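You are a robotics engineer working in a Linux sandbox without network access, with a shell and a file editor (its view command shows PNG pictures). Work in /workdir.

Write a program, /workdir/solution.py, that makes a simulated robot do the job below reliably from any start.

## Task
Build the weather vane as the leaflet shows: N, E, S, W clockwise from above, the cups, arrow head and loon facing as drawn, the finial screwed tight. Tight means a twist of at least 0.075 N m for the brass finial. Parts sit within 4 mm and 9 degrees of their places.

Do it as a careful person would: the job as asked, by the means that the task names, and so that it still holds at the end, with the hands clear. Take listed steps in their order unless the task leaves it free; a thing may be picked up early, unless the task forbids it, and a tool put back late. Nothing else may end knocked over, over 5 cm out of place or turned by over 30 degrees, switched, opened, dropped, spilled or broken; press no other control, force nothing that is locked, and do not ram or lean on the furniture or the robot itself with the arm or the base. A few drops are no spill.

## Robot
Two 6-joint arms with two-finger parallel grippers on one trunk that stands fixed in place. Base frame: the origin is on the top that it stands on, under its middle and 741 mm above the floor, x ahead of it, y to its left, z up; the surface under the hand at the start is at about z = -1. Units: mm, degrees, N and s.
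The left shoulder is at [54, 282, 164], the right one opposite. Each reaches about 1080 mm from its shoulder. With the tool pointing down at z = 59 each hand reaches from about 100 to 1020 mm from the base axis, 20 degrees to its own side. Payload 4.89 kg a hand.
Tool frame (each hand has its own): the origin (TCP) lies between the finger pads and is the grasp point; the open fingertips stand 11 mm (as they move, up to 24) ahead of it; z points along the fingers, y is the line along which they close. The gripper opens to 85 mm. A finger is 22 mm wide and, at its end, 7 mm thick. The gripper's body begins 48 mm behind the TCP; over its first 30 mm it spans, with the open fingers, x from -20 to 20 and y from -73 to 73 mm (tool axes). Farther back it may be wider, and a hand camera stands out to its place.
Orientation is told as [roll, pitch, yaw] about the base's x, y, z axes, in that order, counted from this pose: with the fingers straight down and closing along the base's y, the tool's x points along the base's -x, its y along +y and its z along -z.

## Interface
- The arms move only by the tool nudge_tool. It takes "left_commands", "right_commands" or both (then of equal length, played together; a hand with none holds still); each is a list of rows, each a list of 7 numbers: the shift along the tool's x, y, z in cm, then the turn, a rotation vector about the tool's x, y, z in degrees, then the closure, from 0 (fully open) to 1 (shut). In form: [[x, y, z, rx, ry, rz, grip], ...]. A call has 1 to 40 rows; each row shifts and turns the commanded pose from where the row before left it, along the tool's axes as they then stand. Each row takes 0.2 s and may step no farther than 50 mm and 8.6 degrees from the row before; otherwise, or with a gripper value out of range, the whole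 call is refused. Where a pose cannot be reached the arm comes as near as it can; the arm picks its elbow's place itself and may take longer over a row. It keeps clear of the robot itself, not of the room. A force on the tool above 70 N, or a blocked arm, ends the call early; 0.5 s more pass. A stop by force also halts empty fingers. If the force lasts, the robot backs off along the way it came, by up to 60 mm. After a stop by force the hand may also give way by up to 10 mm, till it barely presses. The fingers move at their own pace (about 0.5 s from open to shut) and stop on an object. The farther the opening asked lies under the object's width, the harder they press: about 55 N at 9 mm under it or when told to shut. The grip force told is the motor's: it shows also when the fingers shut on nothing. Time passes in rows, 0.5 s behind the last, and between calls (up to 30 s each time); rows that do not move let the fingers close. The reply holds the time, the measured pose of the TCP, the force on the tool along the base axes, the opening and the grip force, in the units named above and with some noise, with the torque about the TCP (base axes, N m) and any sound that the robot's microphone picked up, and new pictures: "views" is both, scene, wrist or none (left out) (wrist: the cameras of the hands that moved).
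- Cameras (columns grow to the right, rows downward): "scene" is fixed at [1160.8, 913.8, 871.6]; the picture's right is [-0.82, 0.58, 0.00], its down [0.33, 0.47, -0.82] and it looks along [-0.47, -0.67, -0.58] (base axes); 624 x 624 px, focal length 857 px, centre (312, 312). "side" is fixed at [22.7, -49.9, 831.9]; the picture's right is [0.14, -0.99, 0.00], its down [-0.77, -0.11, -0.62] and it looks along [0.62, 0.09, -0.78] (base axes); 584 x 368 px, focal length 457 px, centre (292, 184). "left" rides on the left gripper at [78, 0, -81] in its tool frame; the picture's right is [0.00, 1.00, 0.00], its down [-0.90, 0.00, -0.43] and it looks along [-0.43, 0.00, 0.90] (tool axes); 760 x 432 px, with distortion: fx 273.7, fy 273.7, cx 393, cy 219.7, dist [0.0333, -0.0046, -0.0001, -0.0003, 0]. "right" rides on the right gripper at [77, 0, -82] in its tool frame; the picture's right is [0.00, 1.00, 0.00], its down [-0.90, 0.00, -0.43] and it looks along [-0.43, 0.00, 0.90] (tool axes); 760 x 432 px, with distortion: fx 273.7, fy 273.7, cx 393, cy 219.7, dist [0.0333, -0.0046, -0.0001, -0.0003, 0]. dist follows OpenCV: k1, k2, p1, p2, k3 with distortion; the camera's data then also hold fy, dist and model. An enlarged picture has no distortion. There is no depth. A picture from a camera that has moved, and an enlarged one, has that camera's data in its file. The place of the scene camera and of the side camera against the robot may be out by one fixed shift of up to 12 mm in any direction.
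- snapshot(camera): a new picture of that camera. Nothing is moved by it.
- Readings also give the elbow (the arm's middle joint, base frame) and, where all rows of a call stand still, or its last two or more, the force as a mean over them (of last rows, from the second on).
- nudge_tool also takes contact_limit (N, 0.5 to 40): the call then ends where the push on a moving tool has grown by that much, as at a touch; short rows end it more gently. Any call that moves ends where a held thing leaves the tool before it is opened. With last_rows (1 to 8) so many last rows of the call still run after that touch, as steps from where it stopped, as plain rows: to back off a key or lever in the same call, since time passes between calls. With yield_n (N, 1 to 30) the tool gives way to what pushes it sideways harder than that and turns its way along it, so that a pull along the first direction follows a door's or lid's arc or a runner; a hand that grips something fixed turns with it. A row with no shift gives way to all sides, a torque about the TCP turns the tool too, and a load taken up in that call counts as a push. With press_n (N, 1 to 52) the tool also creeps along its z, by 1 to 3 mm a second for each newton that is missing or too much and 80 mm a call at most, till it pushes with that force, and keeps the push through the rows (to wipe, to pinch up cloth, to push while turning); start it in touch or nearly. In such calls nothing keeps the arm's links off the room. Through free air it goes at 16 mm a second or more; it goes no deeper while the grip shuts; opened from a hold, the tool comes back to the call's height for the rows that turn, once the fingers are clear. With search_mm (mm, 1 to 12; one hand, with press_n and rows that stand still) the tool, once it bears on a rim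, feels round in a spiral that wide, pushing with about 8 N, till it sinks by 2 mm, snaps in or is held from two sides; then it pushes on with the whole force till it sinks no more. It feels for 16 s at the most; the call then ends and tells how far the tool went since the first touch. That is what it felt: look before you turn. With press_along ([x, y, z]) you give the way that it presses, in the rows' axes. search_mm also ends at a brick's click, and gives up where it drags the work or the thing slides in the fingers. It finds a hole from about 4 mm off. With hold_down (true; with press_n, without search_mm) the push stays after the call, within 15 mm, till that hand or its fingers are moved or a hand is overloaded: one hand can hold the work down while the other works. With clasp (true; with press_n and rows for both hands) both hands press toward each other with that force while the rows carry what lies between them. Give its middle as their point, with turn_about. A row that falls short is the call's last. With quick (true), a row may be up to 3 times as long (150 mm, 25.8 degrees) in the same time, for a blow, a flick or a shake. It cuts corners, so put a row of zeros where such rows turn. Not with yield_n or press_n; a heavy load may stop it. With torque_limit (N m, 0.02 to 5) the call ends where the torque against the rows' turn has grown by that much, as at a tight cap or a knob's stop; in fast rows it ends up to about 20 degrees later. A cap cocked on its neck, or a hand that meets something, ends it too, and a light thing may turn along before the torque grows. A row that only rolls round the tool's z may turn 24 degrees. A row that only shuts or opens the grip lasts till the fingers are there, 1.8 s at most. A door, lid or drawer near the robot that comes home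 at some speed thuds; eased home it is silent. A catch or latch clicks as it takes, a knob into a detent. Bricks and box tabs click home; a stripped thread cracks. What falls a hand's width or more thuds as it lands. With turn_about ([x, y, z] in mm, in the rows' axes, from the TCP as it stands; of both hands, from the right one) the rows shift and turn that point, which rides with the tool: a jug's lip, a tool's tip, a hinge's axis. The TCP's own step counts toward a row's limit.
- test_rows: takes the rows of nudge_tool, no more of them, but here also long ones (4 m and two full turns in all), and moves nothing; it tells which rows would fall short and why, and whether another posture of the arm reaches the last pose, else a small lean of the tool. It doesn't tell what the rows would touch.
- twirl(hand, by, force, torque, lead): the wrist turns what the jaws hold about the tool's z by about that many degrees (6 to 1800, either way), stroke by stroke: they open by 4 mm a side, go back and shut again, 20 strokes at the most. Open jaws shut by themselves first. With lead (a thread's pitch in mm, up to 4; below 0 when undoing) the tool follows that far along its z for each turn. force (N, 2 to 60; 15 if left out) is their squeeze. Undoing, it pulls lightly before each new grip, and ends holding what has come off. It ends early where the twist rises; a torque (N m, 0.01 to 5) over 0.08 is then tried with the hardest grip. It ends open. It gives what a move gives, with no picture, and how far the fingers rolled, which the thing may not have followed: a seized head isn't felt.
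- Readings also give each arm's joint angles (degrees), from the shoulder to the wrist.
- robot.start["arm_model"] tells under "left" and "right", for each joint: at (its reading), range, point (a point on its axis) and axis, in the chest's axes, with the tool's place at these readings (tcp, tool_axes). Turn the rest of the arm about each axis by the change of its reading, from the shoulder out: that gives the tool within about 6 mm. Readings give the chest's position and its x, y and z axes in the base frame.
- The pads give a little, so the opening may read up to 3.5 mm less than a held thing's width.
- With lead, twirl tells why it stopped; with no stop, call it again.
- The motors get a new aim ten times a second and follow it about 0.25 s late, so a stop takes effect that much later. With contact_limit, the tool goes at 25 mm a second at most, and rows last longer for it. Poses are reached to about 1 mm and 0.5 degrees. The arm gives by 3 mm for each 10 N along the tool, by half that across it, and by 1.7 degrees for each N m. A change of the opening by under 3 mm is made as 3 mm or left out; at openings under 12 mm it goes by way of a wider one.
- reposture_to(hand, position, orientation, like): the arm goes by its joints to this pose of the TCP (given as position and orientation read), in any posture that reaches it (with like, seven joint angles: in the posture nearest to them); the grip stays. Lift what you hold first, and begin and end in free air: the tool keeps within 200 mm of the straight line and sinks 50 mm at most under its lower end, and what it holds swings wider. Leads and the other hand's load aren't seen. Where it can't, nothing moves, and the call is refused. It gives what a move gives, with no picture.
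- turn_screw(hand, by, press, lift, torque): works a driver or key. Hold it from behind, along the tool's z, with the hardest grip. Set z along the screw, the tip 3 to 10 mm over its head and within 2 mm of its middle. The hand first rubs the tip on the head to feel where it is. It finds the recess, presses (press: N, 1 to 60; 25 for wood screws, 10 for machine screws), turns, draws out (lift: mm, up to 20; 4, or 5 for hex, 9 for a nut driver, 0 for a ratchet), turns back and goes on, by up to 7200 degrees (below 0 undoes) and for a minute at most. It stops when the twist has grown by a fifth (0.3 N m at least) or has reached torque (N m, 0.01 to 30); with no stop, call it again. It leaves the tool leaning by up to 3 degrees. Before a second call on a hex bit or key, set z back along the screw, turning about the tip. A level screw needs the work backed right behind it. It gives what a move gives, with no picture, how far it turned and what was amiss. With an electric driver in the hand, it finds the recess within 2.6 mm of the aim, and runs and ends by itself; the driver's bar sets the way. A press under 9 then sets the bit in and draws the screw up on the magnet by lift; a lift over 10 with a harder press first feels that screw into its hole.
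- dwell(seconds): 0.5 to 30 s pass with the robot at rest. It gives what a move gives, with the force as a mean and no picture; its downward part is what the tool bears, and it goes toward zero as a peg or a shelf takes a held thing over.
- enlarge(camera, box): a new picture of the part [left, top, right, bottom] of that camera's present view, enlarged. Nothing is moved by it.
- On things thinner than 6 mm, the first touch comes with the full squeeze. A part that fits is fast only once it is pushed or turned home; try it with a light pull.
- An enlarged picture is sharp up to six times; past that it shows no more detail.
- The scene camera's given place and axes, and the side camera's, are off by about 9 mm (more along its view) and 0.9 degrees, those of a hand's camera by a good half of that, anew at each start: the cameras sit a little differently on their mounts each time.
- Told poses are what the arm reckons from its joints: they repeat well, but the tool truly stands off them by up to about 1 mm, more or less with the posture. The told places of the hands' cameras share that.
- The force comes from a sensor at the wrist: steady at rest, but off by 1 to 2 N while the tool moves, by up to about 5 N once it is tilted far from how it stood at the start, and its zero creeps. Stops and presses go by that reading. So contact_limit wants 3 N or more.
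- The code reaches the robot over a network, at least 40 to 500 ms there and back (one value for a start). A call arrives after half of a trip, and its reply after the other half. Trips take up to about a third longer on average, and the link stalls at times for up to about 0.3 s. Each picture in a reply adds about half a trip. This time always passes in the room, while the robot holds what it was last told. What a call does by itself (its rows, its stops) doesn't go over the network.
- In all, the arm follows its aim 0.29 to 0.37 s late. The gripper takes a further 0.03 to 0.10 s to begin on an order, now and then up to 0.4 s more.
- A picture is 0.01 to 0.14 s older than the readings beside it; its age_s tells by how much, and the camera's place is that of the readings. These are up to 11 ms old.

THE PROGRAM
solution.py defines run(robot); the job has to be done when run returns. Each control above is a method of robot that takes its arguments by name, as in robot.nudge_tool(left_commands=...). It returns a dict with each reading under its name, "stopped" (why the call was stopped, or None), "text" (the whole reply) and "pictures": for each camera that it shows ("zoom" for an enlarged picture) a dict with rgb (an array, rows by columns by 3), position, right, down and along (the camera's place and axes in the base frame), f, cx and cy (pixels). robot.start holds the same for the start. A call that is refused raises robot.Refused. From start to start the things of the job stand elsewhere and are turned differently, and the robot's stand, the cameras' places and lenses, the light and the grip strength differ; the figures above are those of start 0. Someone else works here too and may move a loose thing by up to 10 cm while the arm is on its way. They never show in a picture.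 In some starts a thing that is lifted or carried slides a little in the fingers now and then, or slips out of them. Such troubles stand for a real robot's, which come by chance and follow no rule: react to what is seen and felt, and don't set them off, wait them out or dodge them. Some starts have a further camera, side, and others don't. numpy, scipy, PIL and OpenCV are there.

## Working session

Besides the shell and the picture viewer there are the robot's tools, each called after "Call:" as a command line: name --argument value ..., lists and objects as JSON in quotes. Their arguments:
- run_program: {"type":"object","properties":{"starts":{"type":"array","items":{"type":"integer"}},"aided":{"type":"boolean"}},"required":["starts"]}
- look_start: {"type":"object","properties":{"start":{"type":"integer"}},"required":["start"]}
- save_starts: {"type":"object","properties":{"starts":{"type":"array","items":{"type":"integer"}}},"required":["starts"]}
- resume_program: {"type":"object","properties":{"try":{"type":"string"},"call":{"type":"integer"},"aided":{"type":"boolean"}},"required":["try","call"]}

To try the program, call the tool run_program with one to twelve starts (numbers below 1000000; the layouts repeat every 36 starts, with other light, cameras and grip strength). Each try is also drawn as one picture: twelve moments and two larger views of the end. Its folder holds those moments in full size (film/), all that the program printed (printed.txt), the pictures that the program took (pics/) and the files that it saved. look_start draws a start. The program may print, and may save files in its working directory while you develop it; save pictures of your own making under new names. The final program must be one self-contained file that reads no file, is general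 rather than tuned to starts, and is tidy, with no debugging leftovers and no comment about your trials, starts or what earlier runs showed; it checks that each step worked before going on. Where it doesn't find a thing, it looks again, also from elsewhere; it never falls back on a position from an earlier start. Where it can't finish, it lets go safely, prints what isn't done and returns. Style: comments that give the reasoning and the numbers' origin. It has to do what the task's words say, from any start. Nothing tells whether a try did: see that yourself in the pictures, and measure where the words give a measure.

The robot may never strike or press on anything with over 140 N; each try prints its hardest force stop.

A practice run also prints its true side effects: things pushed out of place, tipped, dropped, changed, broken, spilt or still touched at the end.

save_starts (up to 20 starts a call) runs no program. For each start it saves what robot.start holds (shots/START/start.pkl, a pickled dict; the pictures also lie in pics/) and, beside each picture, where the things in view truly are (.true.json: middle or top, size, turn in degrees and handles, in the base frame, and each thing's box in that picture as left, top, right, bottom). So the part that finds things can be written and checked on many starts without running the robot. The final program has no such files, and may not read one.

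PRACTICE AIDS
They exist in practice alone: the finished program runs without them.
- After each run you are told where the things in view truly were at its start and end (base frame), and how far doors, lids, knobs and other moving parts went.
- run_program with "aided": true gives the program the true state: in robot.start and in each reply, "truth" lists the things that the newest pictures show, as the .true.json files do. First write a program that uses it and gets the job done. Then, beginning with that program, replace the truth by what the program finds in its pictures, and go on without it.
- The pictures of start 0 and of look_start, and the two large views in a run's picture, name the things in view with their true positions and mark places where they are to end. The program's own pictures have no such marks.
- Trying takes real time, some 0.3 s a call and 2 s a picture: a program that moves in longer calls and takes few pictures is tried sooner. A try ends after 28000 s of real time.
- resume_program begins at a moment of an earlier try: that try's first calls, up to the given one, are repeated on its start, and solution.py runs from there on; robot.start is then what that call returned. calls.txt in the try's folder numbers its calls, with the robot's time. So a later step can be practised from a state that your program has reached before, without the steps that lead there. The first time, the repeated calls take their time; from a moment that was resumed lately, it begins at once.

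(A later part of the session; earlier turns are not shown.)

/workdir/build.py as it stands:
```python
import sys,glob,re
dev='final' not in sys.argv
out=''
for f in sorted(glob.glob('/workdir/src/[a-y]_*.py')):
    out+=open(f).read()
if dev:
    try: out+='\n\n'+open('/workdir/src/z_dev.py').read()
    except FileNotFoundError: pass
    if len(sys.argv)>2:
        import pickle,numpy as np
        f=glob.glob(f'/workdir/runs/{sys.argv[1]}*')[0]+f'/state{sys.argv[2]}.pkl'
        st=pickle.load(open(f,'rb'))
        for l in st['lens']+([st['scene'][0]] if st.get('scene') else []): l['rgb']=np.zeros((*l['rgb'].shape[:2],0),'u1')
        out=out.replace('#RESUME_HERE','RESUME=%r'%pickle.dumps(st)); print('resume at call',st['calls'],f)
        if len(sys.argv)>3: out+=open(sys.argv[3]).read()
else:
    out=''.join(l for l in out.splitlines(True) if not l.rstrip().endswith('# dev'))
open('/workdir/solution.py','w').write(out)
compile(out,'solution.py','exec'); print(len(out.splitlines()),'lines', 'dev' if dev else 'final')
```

```bash
cd /workdir && cat src/f_job.py
```

```text
# ------------------------------------------------------------------------------------------------
# Finding things
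# ------------------------------------------------------------------------------------------------

SURE = 0.65  # a right pose has three quarters of its edges or more in the picture, a wrong one about half
CLEAR = 0.78  # where many poses are tried, the best of the wrong ones come to 0.7
# How far a pose may be off, as three shifts (mm) and three turns (degrees)
ON_LEVEL = (3, 3, 0.1, 0.02, 0.02, 6)
ANY_WAY = (3, 3, 3, 6, 6, 6)
ON_MAST = (0.7, 0.7, 0.7, 3, 3, 6)  # arms have play: they turn, and tip towards their heavier side
IN_SEAT = (2, 2, 0.3, 2, 2, 5)
ALL_ROUND = (0, 40, -40, 80, -80, 120, -120, 160, -160)


def grid(frame, x, y, step):
    """Points in a frame's level plane; x and y are (from, to)."""
    return carry(frame, [(a, b, 0) for a in np.arange(*x, step) for b in np.arange(*y, step)])


def round_about(point, reach, step):
    return grid(pose(point), (-reach, reach + 1), (-reach, reach + 1), step)


def placed(things):
    return [(thing.shape, thing.place) for thing in things]


class Bench:
    """The two arms, and what they know of the table."""

    def __init__(self, robot):
        self.robot = robot
        self.arms = self.right, self.left = Arm(robot, "right"), Arm(robot, "left")
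        self.scene = Camera(robot, "scene", slack=1.2)  # it sees where a tool truly is: up to 1 mm off the told place
        self.worker = self.right  # the arm that the leaflet has made room for
        # Till the foot is measured: a middling size of the kit, and a board ahead on the robot's level.
        self.scale, self.board = 0.96, pose((500, 0, BOARD)) @ spin(90)
        self.foot = Thing("foot", Shape(foot_solids(), scale=self.scale, step=2), fold=4)
        self.leaflet = Thing("leaflet", Shape(leaflet_solids(), step=6))
        self.leaflet_home = None
        self.parts = []

    def things(self, without=()):
        stands = [part.stand for part in self.parts if part.stand]
        return [thing for thing in (self.foot, self.leaflet, *self.parts, *stands)
                if thing.place is not None and thing not in without]

    @cached_property
    def mast(self):
        return Shape(self.foot.shape.solids[1:])

    def known(self):
        """All that a lost part can't be, as (shape, pose) pairs. It may well lie on the foot's plate."""
        return [(self.mast, self.foot.place), *placed(self.things([self.foot]))]

    def other(self, arm):
        return self.left if arm is self.right else self.right

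    @cached_property
    def rim(self):
        return Thing("rim", Shape(rim_solids(), scale=self.scale, step=4), self.board)

    def is_off_board(self, point):
        local, corners = carry(inverse(self.board), point), self.rim.shape.corners
        return ((local < corners.min(0)) | (local > corners.max(0)))[:2].any()

    def room(self, arm, without=(), at=None):
        """At a point beside the board the hand may go lower, down to the table."""
        is_low = at is not None and self.is_off_board(at)
        return Room(arm, self.other(arm), self.things(without) + ([self.rim] if is_low else []),
                    self.board[2, 3] - BOARD * is_low)

    # Moving about. One arm works at a time, while the other is parked.

    def parking(self, arm):
        """High up and drawn in, with the shoulder swung back from the leaflet."""
        return shifted(tool_axes(0), (140, 235 if arm is self.left else -235, 700))

    def park(self, arm):
        if distance(arm.tool, self.parking(arm))[0] > 10:
            self.drive(arm, self.room(arm).route(self.parking(arm)))

    def drive(self, arm, path):
        if path is None:
            raise Mishap(f"the {arm.name} arm has no clear way")
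        arm.go(*path, speed=150 if arm.load else 240)

    def travel(self, arm, goal):
        self.park(self.other(arm))
        path = self.room(arm).route(goal)
        if path is None:
            self.park(arm)
            path = self.room(arm).route(goal)
        self.drive(arm, path)

    def travel_to_any(self, arms, goals):
        """Bring the first arm that can to the first of its goals(arm) with room. Tells which, or None."""
        for arm in arms:
            self.park(self.other(arm))
            room = self.room(arm)
            for goal in goals(arm):
                path = room.clearance(goal) >= 12 and room.route(goal)
                if path:
                    self.drive(arm, path)
                    return arm
        return None

    def nearest_first(self, point):
        """Each arm has its half of the board; the middle goes to the one that is at work."""
        if self.worker.load:
            return [self.worker]
        border = 100 if self.worker is self.right else -100
        return self.arms if carry(inverse(self.board), point)[0] < border else self.arms[::-1]

    def face(self, point, radius, aways, leans, yaws=ALL_ROUND, suits=lambda arm, tool: True):
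        """Point a hand's camera at what lies within the radius round a point. Tells which arm's, or None."""
        def goals(arm):
            for away, lean, yaw in product(aways, leans, yaws):
                # The camera leans by 25 degrees towards the fingers, which begin 5 degrees further on.
                tool = arm.viewpoint(point, yaw, lean, away, np.clip(30 - np.degrees(radius / away), 15, 25) - lean)
                if suits(arm, tool):
                    yield tool

        return self.travel_to_any(self.nearest_first(point), goals)

    # Looking at a thing whose place is roughly known

    def screens(self, arm, thing, tool=None):
        """What may hide a thing from this arm's camera: the fingers, their load, the things near the ray."""
        tool = arm.tool if tool is None else tool
        ray = np.linspace((tool @ arm.mount)[:3, 3], thing.middle, 30)
        near = [other for other in self.things([thing])
                if cdist(ray, [other.middle]).min() < other.shape.radius + thing.shape.radius]
        load = [(arm.load.part.shape, tool @ arm.load.held)] if arm.load else []
        return [(fingers_shape(round(arm.gap)), tool), *load, *placed(near)]

    def shown(self, arm, thing, tool):
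        """The share of a thing's outline that the camera would see with the tool at this pose."""
        return Outline(View(arm.lens), thing.shape, thing.place, self.screens(arm, thing, tool),
                       tool @ arm.mount, most=150).shown

    def sight(self, arm, thing, margin=8):
        return arm.look(thing.corners, margin), self.screens(arm, thing)

    def sights(self, thing, margin=8):
        """Go round a thing, and give a sight of it from each side from which enough of it shows.

        The sides are 40 degrees apart; where the arms have no room for that, 20 will do.
        """
        def suits(arm, tool):
            ray = (tool @ arm.mount)[:3, 3] - thing.middle
            return (all(angle_between(ray, other) > apart for other in rays)
                    and self.shown(arm, thing, tool) > (0.3 if thing is self.foot else 0.6))

        away, rays = 170 + 1.5 * thing.shape.radius, []
        for apart in (40, 20):
            while arm := self.face(thing.middle, thing.shape.radius + margin, (away, away + 90), (35, 50, 20, 60),
                                   suits=suits):
                rays.append((arm.tool @ arm.mount)[:3, 3] - thing.middle)
                yield self.sight(arm, thing, margin)

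    def track(self, arm, thing, spread, reach, leeway=None, guesses=()):
        """See where a piece of the vane is now, with all that it carries. Tells whether it was seen.

        It is sought near its last place and near the guesses; with a leeway (mm), also that far
        away and turned any way.
        """
        here = [self.sight(arm, thing)] if self.shown(arm, thing, arm.tool) > 0.25 else []
        for view, screens in islice(chain(here, self.sights(thing, margin=8 + (leeway or 0))), 4):
            place, score = confirm((view, screens), thing.shape, [thing.place, *guesses], spread, narrowing(reach))
            if score < SURE and leeway is not None:
                turns = [spin(yaw_of(thing.place) + yaw / thing.fold) for yaw in range(-180, 180, 3 * thing.fold)]
                found = candidates(view, thing.shape, turns, round_about(thing.place[:3, 3], leeway, 4), tolerance=4)
                place, score = best_fit([(view, screens)], thing.shape, [place for _, place in found], spread,
                                        narrowing(reach))
            log("  track", thing.name, score, *(() if place is None else (inverse(thing.place) @ place, view, thing.shape, place)))  # dev
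            if score >= SURE:
                self.relocate(thing, place)
                return True
        return False

    def relocate(self, thing, place):
        for part in self.parts:
            if part.seated and thing in (part.carrier, part.carrier.carrier):
                part.place = place @ inverse(thing.place) @ part.place
        thing.place = place

    def see_vane(self, arm, *things):
        """The foot is loose, and the arms turn on the mast."""
        for thing in dict.fromkeys(things):
            if not self.track(arm, thing, *((ON_LEVEL, 4, 120) if thing is self.foot else (ON_MAST, 8, 0))):
                raise Mishap(f"the {thing.name} is not to be seen")

    # The leaflet, the foot and the cameras

    def find_leaflet(self):
        """Look back at it from high up. It stands close before the shoulders, so it is sought first."""
        shape, table = self.leaflet.shape, pose((0, 0, self.board[2, 3] - BOARD))
        for (y, yaw), (arm, side) in product(((100, 0), (-20, -15), (180, 15)), zip(self.arms, (-1, 1))):
            if not self.travel_to_any([arm], lambda _: [shifted(tool_axes(side * yaw, 38), (380, side * y, 480))]):
                continue
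            view = arm.look(box((90, 380), (-420, 420), (0, 200)))
            turns = [spin(yaw) for yaw in range(60, 121, 2)]
            found = candidates(view, shape, turns, grid(table, (170, 420), (-300, 320), 6), tolerance=8, most=6)
            spread = (15, 15, 0.2, 0.1, 0.1, 3) if self.foot.place is not None else (15, 15, 5, 1, 0.7, 3)
            place, score = best_fit([(view, [arm.fingers])], shape,
                                    [place for _, place in found], spread, (15, 10, 6, 4, 2))
            log("leaflet", score, place, view, shape)  # dev
            if score > SURE:
                self.leaflet.place = place
                return
        raise Mishap("the leaflet is not to be seen")

    def find_foot(self):
        """Look over the table from high up, where nothing on it can be in the way."""
        arm, shape = self.right, self.foot.shape
        for x, y in ((0, 0), (-200, 0), (0, -130), (200, 0)):
            area = self.board @ pose((x, y, 0))
            if not self.travel_to_any([arm], lambda _: [arm.viewpoint(area[:3, 3], yaw, 15, 500) for yaw in ALL_ROUND]):
                continue
            view = arm.look(carry(area, box(520, 340, 0)))
            spots = grid(area, (-220, 220), (-130, 130), 4)
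            for _, place in candidates(view, shape, turns_of(shape, np.eye(4), 4, 4), spots, tolerance=4):
                place, _ = refine([(view, ())], shape, place, (8, 8, 8, 0.5, 0.5, 6), narrowing(6, 2))
                close = arm.look(carry(place, shape.corners))
                # The camera isn't calibrated yet, so this fit is left free to tilt and rise.
                if refine([(close, ())], shape, place, (9, 9, 25, 1.5, 1.5, 3), narrowing(6, 0.5))[1] > SURE:
                    # Of the plate's four sides, the one towards the robot and the leaflet is north.
                    self.foot.place = pose(place[:3, 3]) @ spin(90 + wrap(yaw_of(place) - 90, 90))
                    return
        raise Mishap("the foot is not to be seen")

    def calibrate(self, arm):
        """See the bare foot from five sides: only the camera's true mounting fits all the views.

        The first arm to do so also measures the foot's place and the kit's size.
        """
        first = arm is self.right
        middle = carry(self.foot.place, (0, 0, 100))
        shape, sights = Shape(foot_solids(), step=2), []
        for yaw, lean, tilt in ((0, 10, 0), (90, 25, 0), (120, 45, -25), (-60, 25, 0), (-90, 8, 50)):
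            if not self.travel_to_any([arm], lambda _: [
                    arm.viewpoint(middle, (yaw + turn) * (1 if first else -1), lean, away, tilt)
                    for away in (330, 400) for turn in (0, 25, -25, 50, -50, 75, -75, 100, -100)]):
                continue
            view = arm.look(self.foot.corners, margin=12)

            def poses(numbers, view=view):
                place = pose(numbers[:3]) @ spin(numbers[3]) @ np.diag([*[numbers[4]] * 3, 1])
                return place, view.told @ pose(numbers[5:8], numbers[8:])

            sights.append((view, shape, [arm.fingers], poses))
        start = [*self.foot.place[:3, 3], yaw_of(self.foot.place), self.scale, *[0] * 6]
        spread = [*((10, 10, 10, 2, 0.04) if first else (0.3, 0.3, 0.3, 0.2, 0.001)), 6, 6, 9, 0.6, 0.6, 0.6]
        numbers = adjust(sights, start, spread, (12, 10, 8, 6, 4, 3, 2, 1.5, 1, 0.7, 0.5))
        scores, strengths = [], []
        for view, _, screens, poses in sights:
            place, view.camera = poses(numbers)
            scores.append(agreement(view, shape, place, screens))
            strengths.extend(edges_along(view, shape, place, screens)[1])
        log("cal", np.round(scores, 2), numbers.round(3).tolist())  # dev
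        if len(scores) < 4 or min(scores) < SURE - 0.1:
            raise Mishap(f"the {arm.name} camera's views of the foot don't agree")
        arm.mounting_error = pose(numbers[5:8], numbers[8:])
        # Dim light or a soft lens weakens all edges. In a good picture, three quarters of the foot's are over 16.
        arm.gain = float(np.clip(arm.gain * 16 / max(np.percentile(strengths, 25), 1), 1, 2.2))
        log("gain", arm.gain)  # dev
        if first:
            self.scale = numbers[4]
            self.board = self.foot.place = pose(numbers[:3]) @ spin(numbers[3])
            self.foot.shape = Shape(foot_solids(), scale=self.scale, step=2)

    def calibrate_scene(self):
        """The foot, now that its place is known, tells how the room's camera really stands."""
        for arm in self.arms:
            self.park(arm)
        view, foot = self.scene.look(self.foot.corners, margin=50), self.foot
        across = shifted(view.camera, (foot.place - view.camera)[:3, 3])
        found = candidates(view, foot.shape, [spin(yaw_of(foot.place))], grid(across, (-60, 61), (-60, 61), 2))
        frame = shifted(view.camera, foot.middle - view.camera[:3, 3])
        seen, score = best_fit([(view, ())], foot.shape, [place for _, place in found], (5, 5, 15, 1, 1, 1),
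                               narrowing(4), frame)
        log("scene", score, inverse(foot.place) @ seen, view, foot.shape, seen)  # dev
        if score > SURE:
            self.scene.mounting_error = inverse(view.told) @ foot.place @ inverse(seen) @ view.told
        else:
            self.scene = None

    def move_leaflet(self, goal):
        """Carry it by its top edge, just off the table: dragged, it would dig its corner in."""
        arm, leaflet = self.right, self.leaflet
        grasp = LEAN @ pose((0, 1, CARD - 4)) @ STRAIGHT_DOWN
        back, lift = pose((0, 0, -48)), pose((0, 0, 12))
        for _ in range(4):
            if distance(leaflet.place, goal)[0] < 12:
                return
            self.travel(arm, leaflet.place @ grasp @ back)
            arm.open_to(40)
            if not arm.follow([leaflet.place @ grasp], contact_limit=5):
                arm.open_to(0)
                level = arm.tool[2, 3]
                if not arm.follow([lift @ arm.tool], speed=40):
                    arm.follow([lift @ goal @ grasp], contact_limit=8)
                log("card", arm.gap, arm.force)  # dev
                arm.follow([shifted(arm.tool, (0, 0, level - arm.tool[2, 3]))], speed=10, contact_limit=5)
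                arm.open_to(40)
                leaflet.place = arm.tool @ inverse(grasp)
            arm.go(arm.tool @ back)
            arm.open_to(FULL_GAP)
            self.find_leaflet()
        if distance(leaflet.place, goal)[0] > 30:
            raise Mishap("the leaflet can't be moved")

    def make_room(self, arm):
        """Move the leaflet sideways if this arm's shoulder would brush it over its half of the board."""
        side, other = (1 if arm is self.left else -1), self.other(arm)
        spots = [(390, 110, 20), (390, -170, 20), (150, 110, 0), (0, -170, 20), (-90, -90, 100), (-90, 90, 100)]
        postures = [(arm, shifted(tool_axes(0), carry(self.board, (side * x, y, z)))) for x, y, z in spots]
        solved = [(a, a.chain.solve(tool)) for a, tool in postures + [(other, self.parking(other))]]
        limbs = np.vstack([a.chain.limbs(angles) for a, angles in solved if angles is not None])
        skin = cKDTree(self.leaflet.shape.skin)
        places = [self.leaflet.place] + [self.leaflet_home @ pose((x, 0, 0))
                                         for x in sorted(range(-250, 251, 10), key=abs)]
        gaps = np.array([(skin.query(carry(inverse(place), limbs[:, :3]))[0] - limbs[:, 3]).min()
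                         for place in places])
        if gaps[0] < min(25, gaps.max() - 10):
            log("room", arm.name, gaps[0], gaps.max())  # dev
            self.move_leaflet(places[np.argmax(gaps > min(45, gaps.max() - 3))])
        self.park(other)
        self.worker = arm

    # The parts as they are laid out

    def survey(self):
        """Look over the board in six pictures, each for 300 x 200 mm."""
        tiles, fits, known = [], [], placed(self.things())
        for x, y in product((300, 0, -300), (-120, 80)):
            area = self.board @ pose((x, y, 0))
            arm = self.face(area[:3, 3], 130, [480], (25, 35, 45))
            if arm:
                tiles.append((arm.look(carry(area, box(400, 260, (0, 50)))), area, arm.fingers))
        dump("survey", [tile[:2] for tile in tiles], self.board, self.scale)  # dev
        # From this high the small brass parts look alike; they are left to the close views below.
        kinds = {part.name: part for part in self.missing() if part.name not in (*"NESW", "ring", "finial")}
        for part in kinds.values():
            turns = turns_of(part.shape, part.laid_out, part.fold)
            found = [(score, view, place) for view, area, _ in tiles for score, place in
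                     candidates(view, part.shape, turns, grid(area, (-150, 150), (-100, 100), 3), known, most=4)]
            for _, view, place in sorted(found, key=lambda fit: -fit[0])[:6]:
                place, score = refine([(view, part.footing(place))], part.shape, place, ON_LEVEL, narrowing(3, 0.5))
                if score > CLEAR:
                    fits.append((score + part.shape.radius / 500, part.name, place))
        # A part may look like a bit of a larger one, so large and clear matches are taken first.
        for score, name, place in sorted(fits, key=lambda fit: -fit[0]):
            part = next((part for part in self.missing() if part.name == name), None)
            if part and self.is_vacant(part, place):
                part.stands_at(place)
                log("found", part.name, score - part.shape.radius / 500, inverse(self.board) @ place)  # dev
        for view, area, fingers in reversed(tiles):
            for spot in strangers(view, area, (165, 115), [fingers, *self.known()]):
                if self.missing():
                    self.identify(spot)

    def missing(self):
        return [part for part in self.parts if part.place is None]

    def from_above(self, without):
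        """The other things' points as seen from above, for asking what is nearest."""
        return cKDTree(np.vstack([carry(other.place, other.shape.skin)[:, :2]
                                  for other in (self.rim, *self.things([without]))]))

    def is_vacant(self, part, place):
        return np.mean(self.from_above(part).query(carry(place, part.shape.skin)[:, :2])[0] < 2) < 0.1

    # Parts that have fallen, or been moved

    def find(self, part):
        """Look for it ever farther from where it was last seen, then once more from the other side."""
        near = (self.board if part.last_seen is None else part.last_seen)[:3, 3] * (1, 1, 0) + UP * self.board[2, 3]

        def by_distance(points):
            return sorted(points, key=lambda point: np.linalg.norm(point - near))

        def spots():
            if part.last_seen is not None and part.carrier.place is not None and part.is_over_target(part.last_seen):
                yield (part.target @ inverse(part.laid_out))[:3, 3]
            for turn in (0, 130):
                yield from by_distance(self.look_round(near, turn))
            if part.stand and part.stand.place is not None:
                yield part.stand.place[:3, 3]
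            for turn, point in product((0, 130), by_distance(grid(self.board, (-360, 361), (-90, 151), 240))):
                yield from by_distance(self.look_round(point, turn))
            yield from by_distance(carry(self.foot.place, square(80, 0)))  # black parts don't stand out on the plate

        tried = []
        for spot in spots():
            if all(np.linalg.norm(spot - other) > 20 for other in tried):
                tried.append(spot)
                self.identify(spot)
                if part.place is not None:
                    return
        part.was_sought = True

    def look_round(self, point, turn):
        """The spots within 160 mm of a point where something unknown lies."""
        area = shifted(self.board, point - self.board[:3, 3])
        arm = self.face(point, 160, (400, 480), (20, 35), [yaw + turn for yaw in ALL_ROUND])
        if not arm:
            return []
        view, fingers, doubtful = arm.look(carry(area, box(320, 320, (0, 40)))), arm.fingers, []
        # What falls may knock other things away. Those that this view leaves in doubt are seen from close by.
        for thing in self.things([self.leaflet, *(part for part in self.parts if part.seated)]):
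            if np.linalg.norm((thing.middle - point)[:2]) < 160 and self.shown(arm, thing, arm.tool) > 0.6:
                if refine([(view, self.screens(arm, thing))], thing.shape, thing.place, ON_LEVEL)[1] < SURE:
                    doubtful.append(thing)
        for thing in doubtful:
            if thing is self.foot:
                self.see_vane(arm, thing)
            elif not self.track(arm, thing, ON_LEVEL, 3):
                log("!! gone", thing.name)  # dev
                thing.place = None
        spots = strangers(view, area, (160, 160), [fingers, *self.known()])
        log("  seek", [carry(inverse(self.board), s)[:2].round() for s in spots], view)  # dev
        return spots

    def identify(self, spot):
        """Two close views tell whether one of the missing parts is at this spot, and just how it lies."""
        missing = {part.name: part for part in reversed(self.missing())}.values()
        something = Thing("something", Shape([box(30, 30, (8, 30))]), pose(spot))
        sights = list(islice(self.sights(something, margin=15 + max(part.shape.radius for part in missing)), 2))
        if len(sights) < 2:
            return
        # First as it is laid out; then as it rests on the level; then any way up, as it may lean on something.
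        all_sides, fits = np.vstack([circle(np.cos(a), np.sin(a), 18) for a in np.radians(range(-90, 91, 20))]), []
        for rests in (lambda part: [part.laid_out], lambda part: part.rests, lambda part: part.lying(all_sides)):
            fits += [(*self.lie_of(part, rests(part), spot, sights), part) for part in missing]
            place, score, part = max(fits, key=lambda fit: evidence(sights, fit[2].shape, *fit[:2]))
            for view, _ in sights * bool(score): log("  identify", part.name, [fit[1] for fit in fits], inverse(self.board) @ place, view, part.shape, place)  # dev
            if score > (0.9 if "ball" in part.name else CLEAR):  # a ball's outline fits whichever way up it is
                break
        if score > SURE + 0.06:
            part.stands_at(place)

    def lie_of(self, part, rests, spot, sights):
        """The part's best pose near a spot, and its agreement: one view gives a guess, the other its height."""
        others = placed(thing for thing in self.parts if thing.place is not None)
        spots, fits = round_about(spot, 15 + 0.8 * part.shape.radius, 2.5), [(None, 0.0)]
        turns = [turn for rest in rests for turn in turns_of(part.shape, rest, part.fold)]
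        for (view, screens), (second, _) in (sights, sights[::-1]):
            for _, guess in candidates(view, part.shape, turns, spots, screens[:1] + others, 2, 8, 25):
                guess, _ = refine([(view, screens)], part.shape, guess, (3, 3, 0.1, 8, 8, 8), narrowing(3, 1))
                ray = view.camera[:3, 3] - guess[:3, 3]
                heights = guess[:3, 3] + np.outer(np.arange(-8, 110, 1.5), ray / ray[2])
                for _, place in candidates(second, part.shape, [shifted(guess, -guess[:3, 3])], heights, most=1):
                    both = [(view, screens + part.footing(place)) for view, screens in sights]
                    place, score = refine(both, part.shape, place, ANY_WAY, narrowing(3))
                    if score > SURE - 0.1 and self.is_plausible(part, place, sights):
                        fits.append((place, score))
        return max(fits, key=lambda fit: evidence(sights, part.shape, *fit))

    def is_plausible(self, part, place, sights):
        """A part rests on something, isn't inside anything, and shows more than other things' edges."""
        if part.carrier.place is not None and part.is_over_target(place):
            return True
        skin = carry(place, part.shape.skin)
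        depths = {thing: thing.shape.depth(carry(inverse(thing.place), skin)).max() for thing in self.things()}
        masks = [(view.covered([(part.shape, place)]), view.covered(self.known())) for view, _ in sights]
        lowest = skin[skin[:, 2].argmin()]
        height = lowest[2] - self.board[2, 3] + BOARD * self.is_off_board(lowest)
        on_stand = any(abs(stand[2, 3] - self.board[2, 3]) < 2 for _, stand in part.footing(place))
        return (height > -2.5 and (height < 3 or on_stand or max(depths.values()) > -3)
                and all(depth < 2 or thing.name == "stand" for thing, depth in depths.items())
                and any((own > known).sum() > 0.35 * own.sum() for own, known in masks))
```

```bash
cd /workdir && head -c 29000 src/g_build.py
```

```text
# ------------------------------------------------------------------------------------------------
# Building
# ------------------------------------------------------------------------------------------------

HOVER = 12.0  # a part waits this high over the mast's tip or a socket's mouth
DROP = 5.0  # where the fingers have no room, a part that is well in may fall the last bit
PUSH = 40.0  # pushed farther, a part would turn and leave the fingertips
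STROKE = 35  # the fingers may roll this far from square to the bar before they near the loon's beak
ASKEW = 6.0  # degrees: the 9 allowed, less three times the error of a measurement
PATIENCE = 1000  # seconds after which a step isn't tried again; one try takes 60, with a search 300
TIGHT = 0.125  # N m: the 0.075 asked for, and five times the error of a mean reading


class Job(Bench):
    def persist(self, action, *arguments, tries=3):
        """Do something, and after a mishap try again."""
        began = max(arm.clock for arm in self.arms)
        for left in reversed(range(tries)):
            try:
                return action(*arguments)
            except Mishap as mishap:
                log("!!", str(mishap))  # dev
                snap(self, "_%d" % _calls[0])  # dev
                self.take_stock()
                if not left or self.worker.clock > began + PATIENCE:
                    raise
                print(f"Trying again, since {mishap}.")

    def take_stock(self):
        """Let things come to rest, feel whether the load is still there, and back off from a tight spot."""
        reply = self.robot.dwell(seconds=3)
        for arm in self.arms:
            arm.read(reply)
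            if arm.load and not arm.feels_something():
                part = arm.load.part
                part.last_seen, arm.load = arm.tool @ arm.load.held, None
                log("!! lost at", inverse(self.board) @ part.last_seen)  # dev
                arm.open_to(arm.gap + 2 * PLAY)
                if part.is_over_target(part.last_seen):
                    part.place = part.target
            if self.room(arm).clearance(arm.tool) < 2:
                arm.follow([shifted(arm.tool, (0, 0, 30))], contact_limit=5)

    def measure_foot(self):
        self.find_foot()
        self.calibrate(self.right)
        self.find_leaflet()
        self.calibrate(self.left)
        self.calibrate_scene()

    def prepare(self):
        for arm in self.arms:
            arm.go(shifted(arm.tool, (0, 0, 450 - arm.tool[2, 3])), self.parking(arm), speed=240)
        self.persist(self.find_leaflet)
        self.persist(self.measure_foot)
        self.leaflet_home = self.leaflet.place
        for design, (_, carrier, seat) in zip(designs(), steps()):
            carrier = next(thing for thing in (self.foot, *self.parts) if thing.name == carrier)
            self.parts.append(Part(design, self.scale, carrier, seat))
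        self.persist(self.survey)

    # Taking a part, and setting it down

    def plan(self, arm, part, targets, depth):
        plan = choose_grasp(self.room(arm, [part], part.middle), part, part.place, targets, depth + HOVER)
        log("plan", part.name, arm.name, *(("tilts", tilt_of(plan.pick @ plan.grasp), tilt_of(plan.put @ plan.grasp), "cam", (plan.pick @ plan.grasp)[2, 0], "width", plan.width, "pinch", plan.pinch) if plan else ()))  # dev
        return plan

    def straddle(self, part, plan):
        """Bring the open fingers down round a part, after a last look at it. Tells whether they got there."""
        arm, part.place = plan.arm, plan.pick
        if arm.gap > plan.width + 2 * PLAY:
            arm.open_to(plan.width + 2 * PLAY)
        self.travel(arm, shifted(plan.pick @ plan.grasp, (0, 0, RISE)))
        arm.open_to(plan.width + 2 * PLAY)
        sight = self.sight(arm, part)
        place, score = confirm(sight, part.shape, [part.place], ON_LEVEL)
        log("  close", score, inverse(part.place) @ place, sight[0], part.shape, place)  # dev
        if score < SURE:
            part.place = None
            raise Mishap(f"the {part.name} is no longer where it was")
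        part.place = part.last_seen = place
        tool = place @ plan.grasp
        arm.follow([shifted(tool, (0, 0, RISE - 10)), tool], contact_limit=5)
        if distance(arm.tool, tool)[0] > 3:
            return False
        arm.settle(tool)
        return True

    def take(self, part, plan):
        arm, is_down = plan.arm, self.straddle(part, plan)
        place, part.place = part.place, None
        if is_down:
            arm.open_to(plan.width - 9)  # the full squeeze
        log("  shut", arm.gap, plan.width, inverse(place @ plan.grasp) @ arm.tool, arm.force)  # dev
        if not (is_down and arm.feels_something() and arm.gap < plan.width + 3):
            arm.open_to(plan.width + 2 * PLAY)
            arm.go(shifted(place @ plan.grasp, (0, 0, RISE)), speed=50)
            raise Mishap(f"the fingers missed the {part.name}")
        arm.load = Load(part, inverse(arm.tool) @ place, plan.pinch)
        arm.go(shifted(arm.tool, (0, 0, 30)), speed=40)

    @staticmethod
    def draw_off(arm):
        """A load that is on the mast, or in its socket, has to go straight up before it goes anywhere else."""
        part, place = arm.load.part, arm.tool @ arm.load.held
        way = (part.target - place)[2, 3] + part.depth + HOVER
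        if part.is_over_target(place) and way > 2:
            arm.go(shifted(arm.tool, way * UP), contact_limit=12)

    def see_load(self, arm):
        """Measure how the part sits in the fingers. Tells whether it could be made out.

        It slides in the plane of the pads, which the hand's own camera sees edge on, so the room's
        camera looks too. It counts as having slid only where that fits the pictures clearly better.
        """
        load = arm.load
        shape, frame, place = load.part.shape, arm.tool @ pose(load.pinch), arm.tool @ load.held
        sights = [(arm.look(carry(place, shape.corners), margin=12), [arm.fingers])]
        place, score = refine(sights, shape, place, (0.3, 1, 0.3, 0.3, 0.3, 1), frame=frame)
        log("  held", score, inverse(arm.tool) @ place @ inverse(load.held), arm.gap, sights[0][0], shape, place)  # dev
        if self.scene:
            view = self.scene.look(carry(place, shape.corners), margin=20)
            screens = [(hand_shape(round(arm.gap)), arm.tool), *placed(self.things([self.leaflet]))]
            if Outline(view, shape, place, screens).shown > 0.25:
                sights.append((view, screens))
            log("  side", Outline(view, shape, place, screens).shown, agreement(view, shape, place, screens), view, shape, arm.tool, place)  # dev
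        best = np.mean([agreement(view, shape, place, screens) for view, screens in sights])
        # Most likely it has sunk; less so, tipped between the pads; least, done both by much.
        sunk = [pose(mm * way) for mm in (0, 6, 12, 18) for way in (UP, -frame[2, :3])]
        tipped = [pose(turn=turn * Y_AXIS) for turn in (0, 12, -12, 24, -24)]
        both = [pose((x, 0, z)) @ turn for x, z, turn in product((0, 8, -8), (0, 8, -8), tipped)]
        for moves, turning in ((sunk, 0), (tipped[:3], 8), (both, 8)):
            if moves is both and score > SURE + 0.05:
                break
            starts = [frame @ move @ inverse(frame) @ place for move in moves]
            slid, better = best_fit(sights, shape, starts, (4, 1, 4, 1.5, turning, 3), narrowing(6), frame)
            log("  free", best, better, inverse(frame) @ slid @ inverse(load.held) @ pose(load.pinch), *(("!! slid", sights[0][0], shape, slid) if better > best + 0.1 / len(sights) else ()))  # dev
            from_hand = agreement(sights[0][0], shape, slid, sights[0][1])
            if better > best + 0.1 / len(sights) and from_hand > score - 0.02:
                place, score, best = slid, from_hand, better
        if score > SURE - 0.05:
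            load.held = inverse(arm.tool) @ place
        return score > SURE - 0.05

    def lower(self, arm, target, depth):
        """Let the load down from over the target till it bears. Tells how far short (mm) it stays."""
        seat = target @ inverse(arm.load.held)
        entry = shifted(seat, (0, 0, depth + 4))
        arm.go(shifted(seat, (0, 0, depth + HOVER)), entry, speed=50)
        arm.settle(entry)
        # Slowly where it enters and where it comes to bear: a stop takes a third of a second.
        stops = [np.inf]
        for height, speed, force in ((max(depth - 6, 5), 6, 6), (5, 25, 9), (-1.5, 6, 6)):
            while (arm.tool - seat)[2, 3] > height + 2:
                goal = shifted(arm.tool, (0, 0, (seat - arm.tool)[2, 3] + height))
                stopped = arm.follow([goal], speed, contact_limit=force)
                log("  down", height, inverse(target) @ arm.tool @ arm.load.held, arm.force, arm.gap)  # dev
                if not stopped:
                    break
                # Rubbing on the mast stops it too, but not twice at the same height.
                stops.append((arm.tool - seat)[2, 3])
                if stops[-1] < 2 or stops[-1] > stops[-2] - 2 or not arm.feels_something():
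                    return stops[-1]
        return (arm.tool - seat)[2, 3]

    def let_go(self, arm, rise):
        part = arm.load.part
        part.place = part.last_seen = arm.tool @ arm.load.held
        arm.load = None
        arm.open_to(arm.gap + 2 * PLAY)
        self.withdraw(arm, max(rise, RISE))

    @staticmethod
    def withdraw(arm, rise):
        back = arm.tool @ pose((0, 0, -12))
        arm.go(back, shifted(back, (0, 0, 15)), speed=50)
        arm.go(shifted(back, (0, 0, rise)), speed=120)

    def set_down(self, arm, place):
        """Put the load on the table, or back into its holder."""
        part = arm.load.part
        self.draw_off(arm)
        self.travel(arm, shifted(place @ inverse(arm.load.held), (0, 0, PEG + HOVER + 8)))
        self.see_load(arm)
        self.lower(arm, place, PEG)
        self.let_go(arm, 0)
        part.place = None  # it may have settled otherwise

    def openness(self, part, spots):
        """How far each spot is from the other things and from the board's edge; off the board, below zero."""
        gaps = self.from_above(part).query(spots[:, :2])[0]
        return np.where([self.is_off_board(spot) for spot in spots], -gaps, gaps)

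    def push(self, arm, part):
        """With no room round a part, the shut fingertips push it towards the open. Tells if they could."""
        centre, level = carry(part.place, part.shape.skin.mean(0)), part.corners[:, 2].min()
        ways, fingers = circle(PUSH, 0, 24), fingers_shape(0)
        arm.open_to(0)
        room, others = self.room(arm, (), centre), self.room(arm, [part], centre)
        room.level = others.level = room.level - 3  # so that the part and the tips count as clear of the table
        needed = min(others.round_shape(part.shape, part.place), 3) - 1
        for way in ways[np.argsort(-self.openness(part, centre + ways))]:
            if any(others.round_shape(part.shape, shifted(part.place, way * k / 8)) < needed for k in range(1, 9)):
                continue
            for tilt, yaw in product((0, 30, 45, 60), range(90, 450, 30)):
                tool = tool_axes(np.degrees(np.arctan2(way[1], way[0])) + yaw, tilt)
                lowest = carry(tool, fingers.corners)[:, 2].min()
                tool[:3, 3] = *(centre - tool[:3, 2] * fingertip(0))[:2], level + 2 - lowest
                behind = (shifted(tool, -away * unit(way)) for away in np.arange(10, part.shape.radius + 25, 2))
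                start = next((tool for tool in behind if room.round_shape(fingers, tool) > 3), None)
                if (start is not None and all(room.clearance(shifted(start, z * UP)) > 3 for z in (0, 15, 30, RISE))
                        and all(others.clearance(shifted(start, way * k / 4)) > 3 for k in range(1, 5))):
                    log("push", part.name, carry(inverse(self.board), centre + way)[:2], tilt, yaw)  # dev
                    self.travel(arm, shifted(start, RISE * UP))
                    part.place, part.last_seen = None, shifted(part.place, way)
                    if not arm.follow([start], contact_limit=5):
                        arm.follow([shifted(start, way)], speed=15, contact_limit=6)
                        arm.go(start, speed=50)
                    arm.go(shifted(start, RISE * UP))
                    return True
        return False

    def shift(self, arm, part):
        """Lay a part anew: on its stand, else in the open and so that it can be taken on. Tells if it could."""
        spots = grid(self.board, (-320, 321), (-130, 101), 20)
        spot = spots[np.argmax(self.openness(part, spots) - np.linalg.norm(spots - part.middle, axis=1) / 8)]
        goals, stands = [(part.lookalikes(shifted(part.target, DROP * UP)), PEG)], []
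        if part.stand and part.stand.place is not None:
            stands.append([shifted(part.stand.place, DROP * UP * bool(part.fold)) @ spin(yaw) @ part.laid_out
                           for yaw in range(0, 360, 90)])
            goals.insert(0, (stands[0], PEG))
        room = self.room(arm, [part])

        def leads_on(place):
            return part.carrier is self.foot or any(
                choose_grasp(room, part, place, targets, depth + HOVER) for targets, depth in goals)

        def has_room(yaw):
            return room.round_shape(part.shape, pose(spot + 4 * UP) @ spin(yaw) @ part.layings()[0]) > 3

        def in_the_open():
            for rest in part.layings():
                places = [pose(spot) @ spin(yaw) @ rest for yaw in range(0, 360, 45) if has_room(yaw)]
                if places and self.plan(arm, part, places, PEG):
                    yield from ([place] for place in places if leads_on(place))

        for targets in chain(stands, in_the_open()):
            plan = self.plan(arm, part, targets, PEG)
            if plan:
                self.take(part, plan)
                self.set_down(arm, plan.put)
                return True
        return False

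    def take_for_target(self, arm, part):
        for drop in (part.thread, max(part.thread, DROP)):
            target = shifted(part.target, drop * UP)
            plan = self.plan(arm, part, part.lookalikes(target), part.depth - drop)
            if plan:
                turn = inverse(target) @ plan.put
                plan.grasp, plan.pick = turn @ plan.grasp, plan.pick @ inverse(turn)
                self.take(part, plan)
                return True
        return False

    def fetch(self, part):
        """Take it so that it can be brought to its place; one that lies badly is moved or turned first."""
        for _ in range(4):
            for arm in self.nearest_first(part.middle):
                self.make_room(arm)
                if self.take_for_target(arm, part):
                    return
                if self.shift(arm, part) or self.push(arm, part):
                    break
            else:
                break
            self.find_lost(part)
        part.place = None
        raise Mishap(f"there is no way to bring the {part.name} to its place")

    # Putting a part on the vane

    def lookout(self, arm, hover, carrier):
        """A pose near the hovering one from which the camera sees past the load to foot and carrier."""
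        room, options = self.room(arm), []
        back = unit(hover[:3, 0] * (-1, -1, 0))
        offsets = [away * back for away in (0, 40, 80, 120, 160, -60)] + [y * hover[:3, 1] for y in (50, -50, 90, -90)]
        for offset in (offset + up * UP for offset in offsets for up in (20, 60)):
            tool = shifted(hover, offset)
            if room.clearance(tool) > 14:
                shown = min(self.shown(arm, self.foot, tool), 0.5) + min(self.shown(arm, carrier, tool), 0.6)
                options.append((shown - np.linalg.norm(offset) / 600, tool))
        return max(options, key=lambda option: option[0], default=(0, hover))[1]

    def put(self, arm):
        load, part = arm.load, arm.load.part

        def over(height):
            return shifted(part.target @ inverse(load.held), (0, 0, height))

        self.draw_off(arm)
        self.travel(arm, self.lookout(arm, over(part.depth + HOVER), part.carrier))
        self.see_vane(arm, self.foot, part.carrier)
        self.travel(arm, over(part.depth + HOVER + 8))
        if not arm.feels_something() or not self.see_load(arm):
            raise Mishap(f"the {part.name} isn't in the fingers as it was")
        room, hand = self.room(arm), hand_shape(round(arm.gap))
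        blocked = [height + 1 for height in (*range(12), *np.arange(12, part.depth + HOVER, 8))
                   if room.round_shape(hand, over(height)) < 0.3 or room.round_arm(over(height)) < -8]
        drop = max(blocked, default=0)
        if drop > max(DROP, part.thread) + 2:
            raise Mishap(f"the {part.name} has slid too far in the fingers")
        short = drop + self.lower(arm, shifted(part.target, (0, 0, drop)), part.depth - drop)
        if not arm.feels_something():
            raise Mishap(f"the {part.name} slipped out")
        if short > max(part.thread + 2.5, drop + 1.5, DROP):
            raise Mishap(f"the {part.name} caught {short:.0f} mm over its place")
        if part.thread:
            mast = pose(part.target[:3, 3])
            turned_on = [mast @ spin(-yaw) @ inverse(mast) @ arm.tool for yaw in range(0, STROKE + 1, 5)]
            hand = hand_shape(round(arm.gap + 2 * PLAY))
            arm.go(arm.tool, *takewhile(lambda tool: min(room.round_shape(hand, tool), room.round_arm(tool)) > 2,
                                        turned_on))
        self.let_go(arm, part.depth + HOVER)
        part.place = part.target

    def screw(self, arm, finial):
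        """Turn the finial home in short strokes; twirl's long ones would sweep the loon round."""
        finial.place = shifted(finial.target, (0, 0, finial.depth))
        if not self.track(arm, finial, (0.7, 0.7, 5, 1, 1, 0), 6):
            finial.place = None
            raise Mishap("the finial isn't on the mast")
        width, bar = finial.pinches[0][2], next(part for part in self.parts if part.name == "bar")
        # The pads end 3 mm over its seat, off the bar's hub; it slides down between them as it turns.
        ways = [pose(finial.target[:3, 3]) @ spin(yaw_of(bar.place) + yaw) @ pose((0, 0, fingertip(width) + 3))
                @ STRAIGHT_DOWN for yaw in (0, 180)]
        ways = [tool for tool in ways if all(arm.chain.solve(tool @ spin(yaw)) is not None
                                             for yaw in range(-STROKE, STROKE + 1, 5))]
        if not ways:
            raise Mishap("the wrist can't roll far enough over the finial")
        square_on = min(ways, key=lambda tool: distance(tool, arm.tool)[1])
        self.travel(arm, shifted(square_on, (0, 0, RISE)))
        arm.open_to(width + 8)
        arm.go(square_on, contact_limit=5)
        zero, squeeze = arm.mean_twist(), 3  # a light squeeze: the pads slip before the thread can strip
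        for _ in range(55):  # its 9 mm of thread at 1.25 mm a turn take up to 37 strokes
            arm.go(square_on @ spin(-STROKE), speed=20)
            arm.open_to(width - squeeze)
            stopped = arm.send([spin(2 * STROKE / 10)] * 10, torque_limit=0.07)
            log("  stroke", inverse(square_on) @ arm.tool, arm.force, arm.twist, arm.gap)  # dev
            is_there = arm.feels_something()
            twist = self.tighten(arm, square_on @ spin(STROKE), zero) if stopped and is_there else zero
            arm.open_to(width + 8)
            if stopped:
                zero = arm.mean_twist()  # the sensor's zero creeps
                log("  twist", twist, zero)  # dev
            twist -= zero
            if twist > TIGHT or not is_there:
                break
            if twist > 0.08:  # the pads have slipped
                squeeze = min(squeeze + 1, 9)
        arm.go(square_on, shifted(square_on, (0, 0, RISE)), speed=50)
        finial.place = finial.target
        if twist <= TIGHT:
            raise Mishap("the finial doesn't come tight")
        print(f"The finial is tight, at {twist:.2f} N m.")

    @staticmethod
    def tighten(arm, end, zero):
        """Turn on degree by degree, and tell the highest twist that lasted for three readings.

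        A push of 5 N helps to keep the foot from turning along.
        """
        arm.send([pose((0, 0, 1))] * 2)
        twists, enough = [zero] * 3, zero + TIGHT + 0.02
        while distance(arm.tool, end)[1] > 2 and len(twists) < 3 * STROKE and np.mean(twists[-3:]) < enough:
            arm.send([spin(0.5 * (twists[-1] < enough + 0.01))] * 2)
            twists.append(arm.twist)
            log("  step", arm.twist, arm.force)  # dev
            if len(twists) == 8 and np.mean(twists[-4:]) < zero + 0.05:  # it was only a rough spot in the thread
                break
        return np.convolve(twists, np.ones(3) / 3, "valid").max()

    def check_seat(self, arm, part):
        part.seated, expected = True, part.place  # seated, it goes along with the arm that carries it
        if part.carrier is not self.foot:
            self.see_vane(arm, part.carrier)
        expected = shifted(expected, (part.place - expected)[2, 3] * UP)  # an arm's dip is seen well, its roll less so
        has_arms = part.carrier is self.foot and part.fold
        if not self.track(arm, part, *((ON_MAST, 4, 0) if has_arms else (IN_SEAT, 2, None, [expected]))):
            part.place = None
        if part.place is None or not part.is_home(part.place):
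            part.seated = False
            raise Mishap(f"the {part.name} isn't at its place")

    def straighten(self, part):
        """Lead an ornament round the mast, with the arm that carries it, till both are turned as drawn.

        The fingers stay just off its faces: a grip would jam it, and jerk the others out of their sockets.
        """
        arm, carrier, mast = self.worker, part.carrier, pose(self.foot.place[:3, 3])
        swing = wrap(yaw_of(carrier.target) - yaw_of(carrier.place))
        twist = wrap(yaw_of(part.target) - yaw_of(part.place))
        if max(abs(swing), abs(twist), abs(swing + twist)) < ASKEW:
            return
        plan = self.plan(arm, part, [part.place], 0)
        log("!! askew", part.name, swing, twist)  # dev
        if not plan or plan.width != part.pinches[0][2]:
            return
        place, part.seated = part.place, False
        if self.straddle(part, plan):
            arm.open_to(plan.width + 1)
            untwisted = pose(place[:3, 3], twist * UP) @ pose(-place[:3, 3]) @ arm.tool
            arc = [mast @ spin(yaw) @ inverse(mast) for yaw in np.linspace(0, swing, 2 + int(abs(swing) / 4))]
            room = self.room(arm, [carrier, *(other for other in self.parts if other.carrier is carrier)])
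            arc = arc[:1] + list(takewhile(lambda turn: room.clearance(turn @ untwisted) > 2, arc[1:]))
            arm.follow([turn @ untwisted for turn in arc], speed=8, contact_limit=5)
            self.relocate(carrier, arc[-1] @ carrier.place)
            arm.open_to(plan.width + 2 * PLAY)
        part.place = part.target
        self.withdraw(arm, RISE)
        self.check_seat(arm, part)

    def fit(self, part):
        """Go on with a step from wherever it stands."""
        if self.worker.load and self.worker.load.tries >= 2:
            self.set_down(self.worker, part.last_seen)
        if not self.worker.load:
            self.find_lost(part)
            if not part.is_home(part.place):
                self.fetch(part)
        if self.worker.load:
            self.worker.load.tries += 1
            self.put(self.worker)
        if part.thread:
            self.screw(self.worker, part)
        self.check_seat(self.worker, part)
        if part.carrier is not self.foot:
            self.straighten(part)

    def find_lost(self, needed):
        """A part whose place isn't known may be in the hand's way, so each is sought, though only one is needed."""
        for part in (needed, *self.parts):
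            if part.place is None and not part.was_sought:
                self.find(part)
        if needed.place is None:
            for part in self.parts:  # it may have been taken for another, so all the loose ones are sought anew
                if not part.seated:
                    part.place = None
            self.survey()
        if needed.place is None:
            needed.was_sought = False
            raise Mishap(f"the {needed.name} is not to be seen")

    def inspect(self):
        """Look over what stands loose in the vane's sockets: fit() leaves alone what still sits well."""
        self.left.has_heard_thud = self.right.has_heard_thud = False
        for part in self.parts:
            if part.seated and part.carrier is not self.foot:
                self.persist(self.fit, part, tries=6)

    def tidy_up(self):
        if self.worker.load:
            self.set_down(self.worker, self.worker.load.part.last_seen)
        if self.leaflet_home is not None:
            self.move_leaflet(self.leaflet_home)
        for arm in self.arms:
            self.park(arm)

    def build(self):
        self.prepare()
        for part in self.parts:
            if part.seated: continue  # dev
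            snap(self)  # dev
            self.persist(self.fit, part, tries=10)
            if part is self.parts[-1] or any(arm.has_heard_thud for arm in self.arms):
                self.inspect()
        if any(arm.has_heard_thud for arm in self.arms):
            self.inspect()

    def run(self):
        for stage in (self.build, lambda: self.persist(self.tidy_up)):
            try:
                stage()
            except (Mishap, self.robot.Refused) as mishap:
                print(f"Stopped, since {mishap}.")
        undone = [part.name for part in self.parts if not part.seated] if self.parts else ["all parts"]
        print(f"Not fitted: {', '.join(undone)}." if undone else "The weather vane is built.")


def run(robot):
    Job(robot).run()
```

```bash
cd /workdir && tail -c +29001 src/g_build.py; cat src/z_dev.py; python3 build.py; cd w && (timeout 550 python3 sim.py 2,35 2>&1 | tail -8)
```

```text
import pickle, time as _time
_n=[0]; _t0=_time.time()
def _fmt(a):
    if isinstance(a,np.ndarray) and a.shape==(4,4):
        return '(%.1f %.1f %.1f |%.1f %.1f %.1f)'%(*a[:3,3],*Rotation.from_matrix(a[:3,:3]).as_euler('xyz',True))
    if isinstance(a,np.ndarray): return str(np.round(a,2).tolist())
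    if isinstance(a,float): return '%.2f'%a
    if isinstance(a,(list,tuple)): return '['+' '.join(_fmt(x) for x in a)+']'
    return str(a)
def log(*args):
    views=[a for a in args if isinstance(a,View)]; shapes=[a for a in args if isinstance(a,Shape)]
    poses=[a for a in args if isinstance(a,np.ndarray) and a.shape==(4,4)]
    k=next((i for i,a in enumerate(args) if isinstance(a,Shape)),len(args))
    text=' '.join(_fmt(a) for a in args[:k] if not isinstance(a,View))
    if views:
        _n[0]+=1; text+=' #%d'%_n[0]
        v=views[0]; im=(255*(v.rgb[:,:,::-1]/255.)**0.75).astype('u1').copy()
        for sh,p in zip(shapes,poses[-len(shapes):]):
            for q in Outline(v,sh,p,most=1500).pixels: cv2.circle(im,tuple(int(x) for x in np.round(q*8)),7,(0,255,0),-1,cv2.LINE_AA,3)
        cv2.putText(im,'%d '%_n[0]+text[:40],(3,18),0,.6,(255,0,255),2)
        cv2.imwrite('v%03d.jpg'%_n[0],im)
        pickle.dump(({k:x for k,x in v.__dict__.items() if k!='_edges'},poses),open('v%03d.pkl'%_n[0],'wb'))
    with open('log.txt','a') as f: f.write(text+'\n')
def _plain(a):
    if isinstance(a,View): return {k:x for k,x in a.__dict__.items() if k!='_edges'}
    if isinstance(a,(list,tuple)): return [_plain(x) for x in a]
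    return a
def dump(name,*args):
    import os
    while os.path.exists(name+'.pkl'): name+='_'
    pickle.dump(_plain(args),open(name+'.pkl','wb'))
_calls=[0]
def snap(job,tag=''):
    st=dict(scale=job.scale,board=job.board,foot=job.foot.place,leaflet=job.leaflet.place,home=job.leaflet_home,worker=job.worker.name,more=[(p.seat,p.last_seen) for p in job.parts],
        loads=[a.load and (job.parts.index(a.load.part),a.load.held,a.load.pinch) for a in job.arms],gaps=[a.gap for a in job.arms],gains=[a.gain for a in job.arms],
        parts=[(p.place,p.seated,p.stand.place if p.stand else None) for p in job.parts],
        arms=[(a.mounting_error,a.opening,a.tool) for a in job.arms],calls=_calls[0],
        start={k:v for k,v in job.robot.start.items() if k in('arm_model','chest position')},lens=[a.lens for a in job.arms],mount=[a.mount for a in job.arms],scene=job.scene and (job.scene.lens,job.scene.mounting_error))
    pickle.dump(st,open('state%02d%s.pkl'%(sum(p.seated for p in job.parts),tag),'wb'))
    log('== call',_calls[0],'t',_calls[-1],'cpu',_time.process_time(),'wall',_time.time()-_t0)
def restore(job,st):
    job.scale=s=st['scale']; job.board=st['board']; job.leaflet_home=st['home']; job.worker=getattr(job,st.get('worker','right'))
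    job.foot=Thing('foot',Shape(foot_solids(),scale=s,step=2),st['foot'],4); job.leaflet=Thing('leaflet',Shape(leaflet_solids(),step=6),st['leaflet'])
    job.parts=[]
    if st.get('scene'): job.scene.lens,job.scene.mounting_error=st['scene']; job.scene.mount=camera_pose(job.scene.lens)
    else: job.scene=None
    for d,(_,c,seat) in zip(designs(),steps()): job.parts.append(Part(d,s,next(t for t in (job.foot,*job.parts) if t.name==c),seat))
    for p,(a,b) in zip(job.parts,st.get('more',[])): p.seat,p.last_seen=a,b
    for a,g in zip(job.arms,st.get('gains',[])): a.gain=g
    for a,l in zip(job.arms,st.get('loads',[])): a.load=l and Load(job.parts[l[0]],*l[1:])
    for p,(a,b,c) in zip(job.parts,st['parts']):
        p.place,p.seated=a,b
        if p.stand: p.stand.place=c
    for a,(m,o,t),l,mo in zip(job.arms,st['arms'],st['lens'],st['mount']): a.mounting_error,a.opening,a.lens,a.mount=m,o,l,mo
class _Counting:
    def __init__(s,robot): s._r=robot; s.start=robot.start; s.Refused=robot.Refused
    def __getattr__(s,name):
        f=getattr(s._r,name)
        def g(**k):
            r=f(**k); _calls[:]=[_calls[0]+1,r.get('time_s',_calls[-1])]
            for key in r:
                if 'sound' in key or 'heard' in key or 'microph' in key: log('!! sound',key,r[key])
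            return r
        return g
_run=run
RESUME=None
#RESUME_HERE
def run(robot):
    if not RESUME: return _run(_Counting(robot))
    st=pickle.loads(RESUME); _calls[:]=[st['calls'],0]
    r=_Counting(robot); r.start=dict(robot.start); r.start.update(st['start']); r.start['pictures']={'right':st['lens'][0],'left':st['lens'][1],'scene':st['lens'][1]}
    job=Job(r); restore(job,st); _n[0]=100
    resumed(job)
def resumed(job):
    job.prepare=lambda: job.take_stock()
    job.run()
2183 lines dev
== /tmp/sim/2_0 OK calls 732 t 1126 cpu 208
The finial is tight, at 0.17 N m.
== /tmp/sim/35_0 OK calls 771 t 1162 cpu 211
The finial is tight, at 0.19 N m.
```

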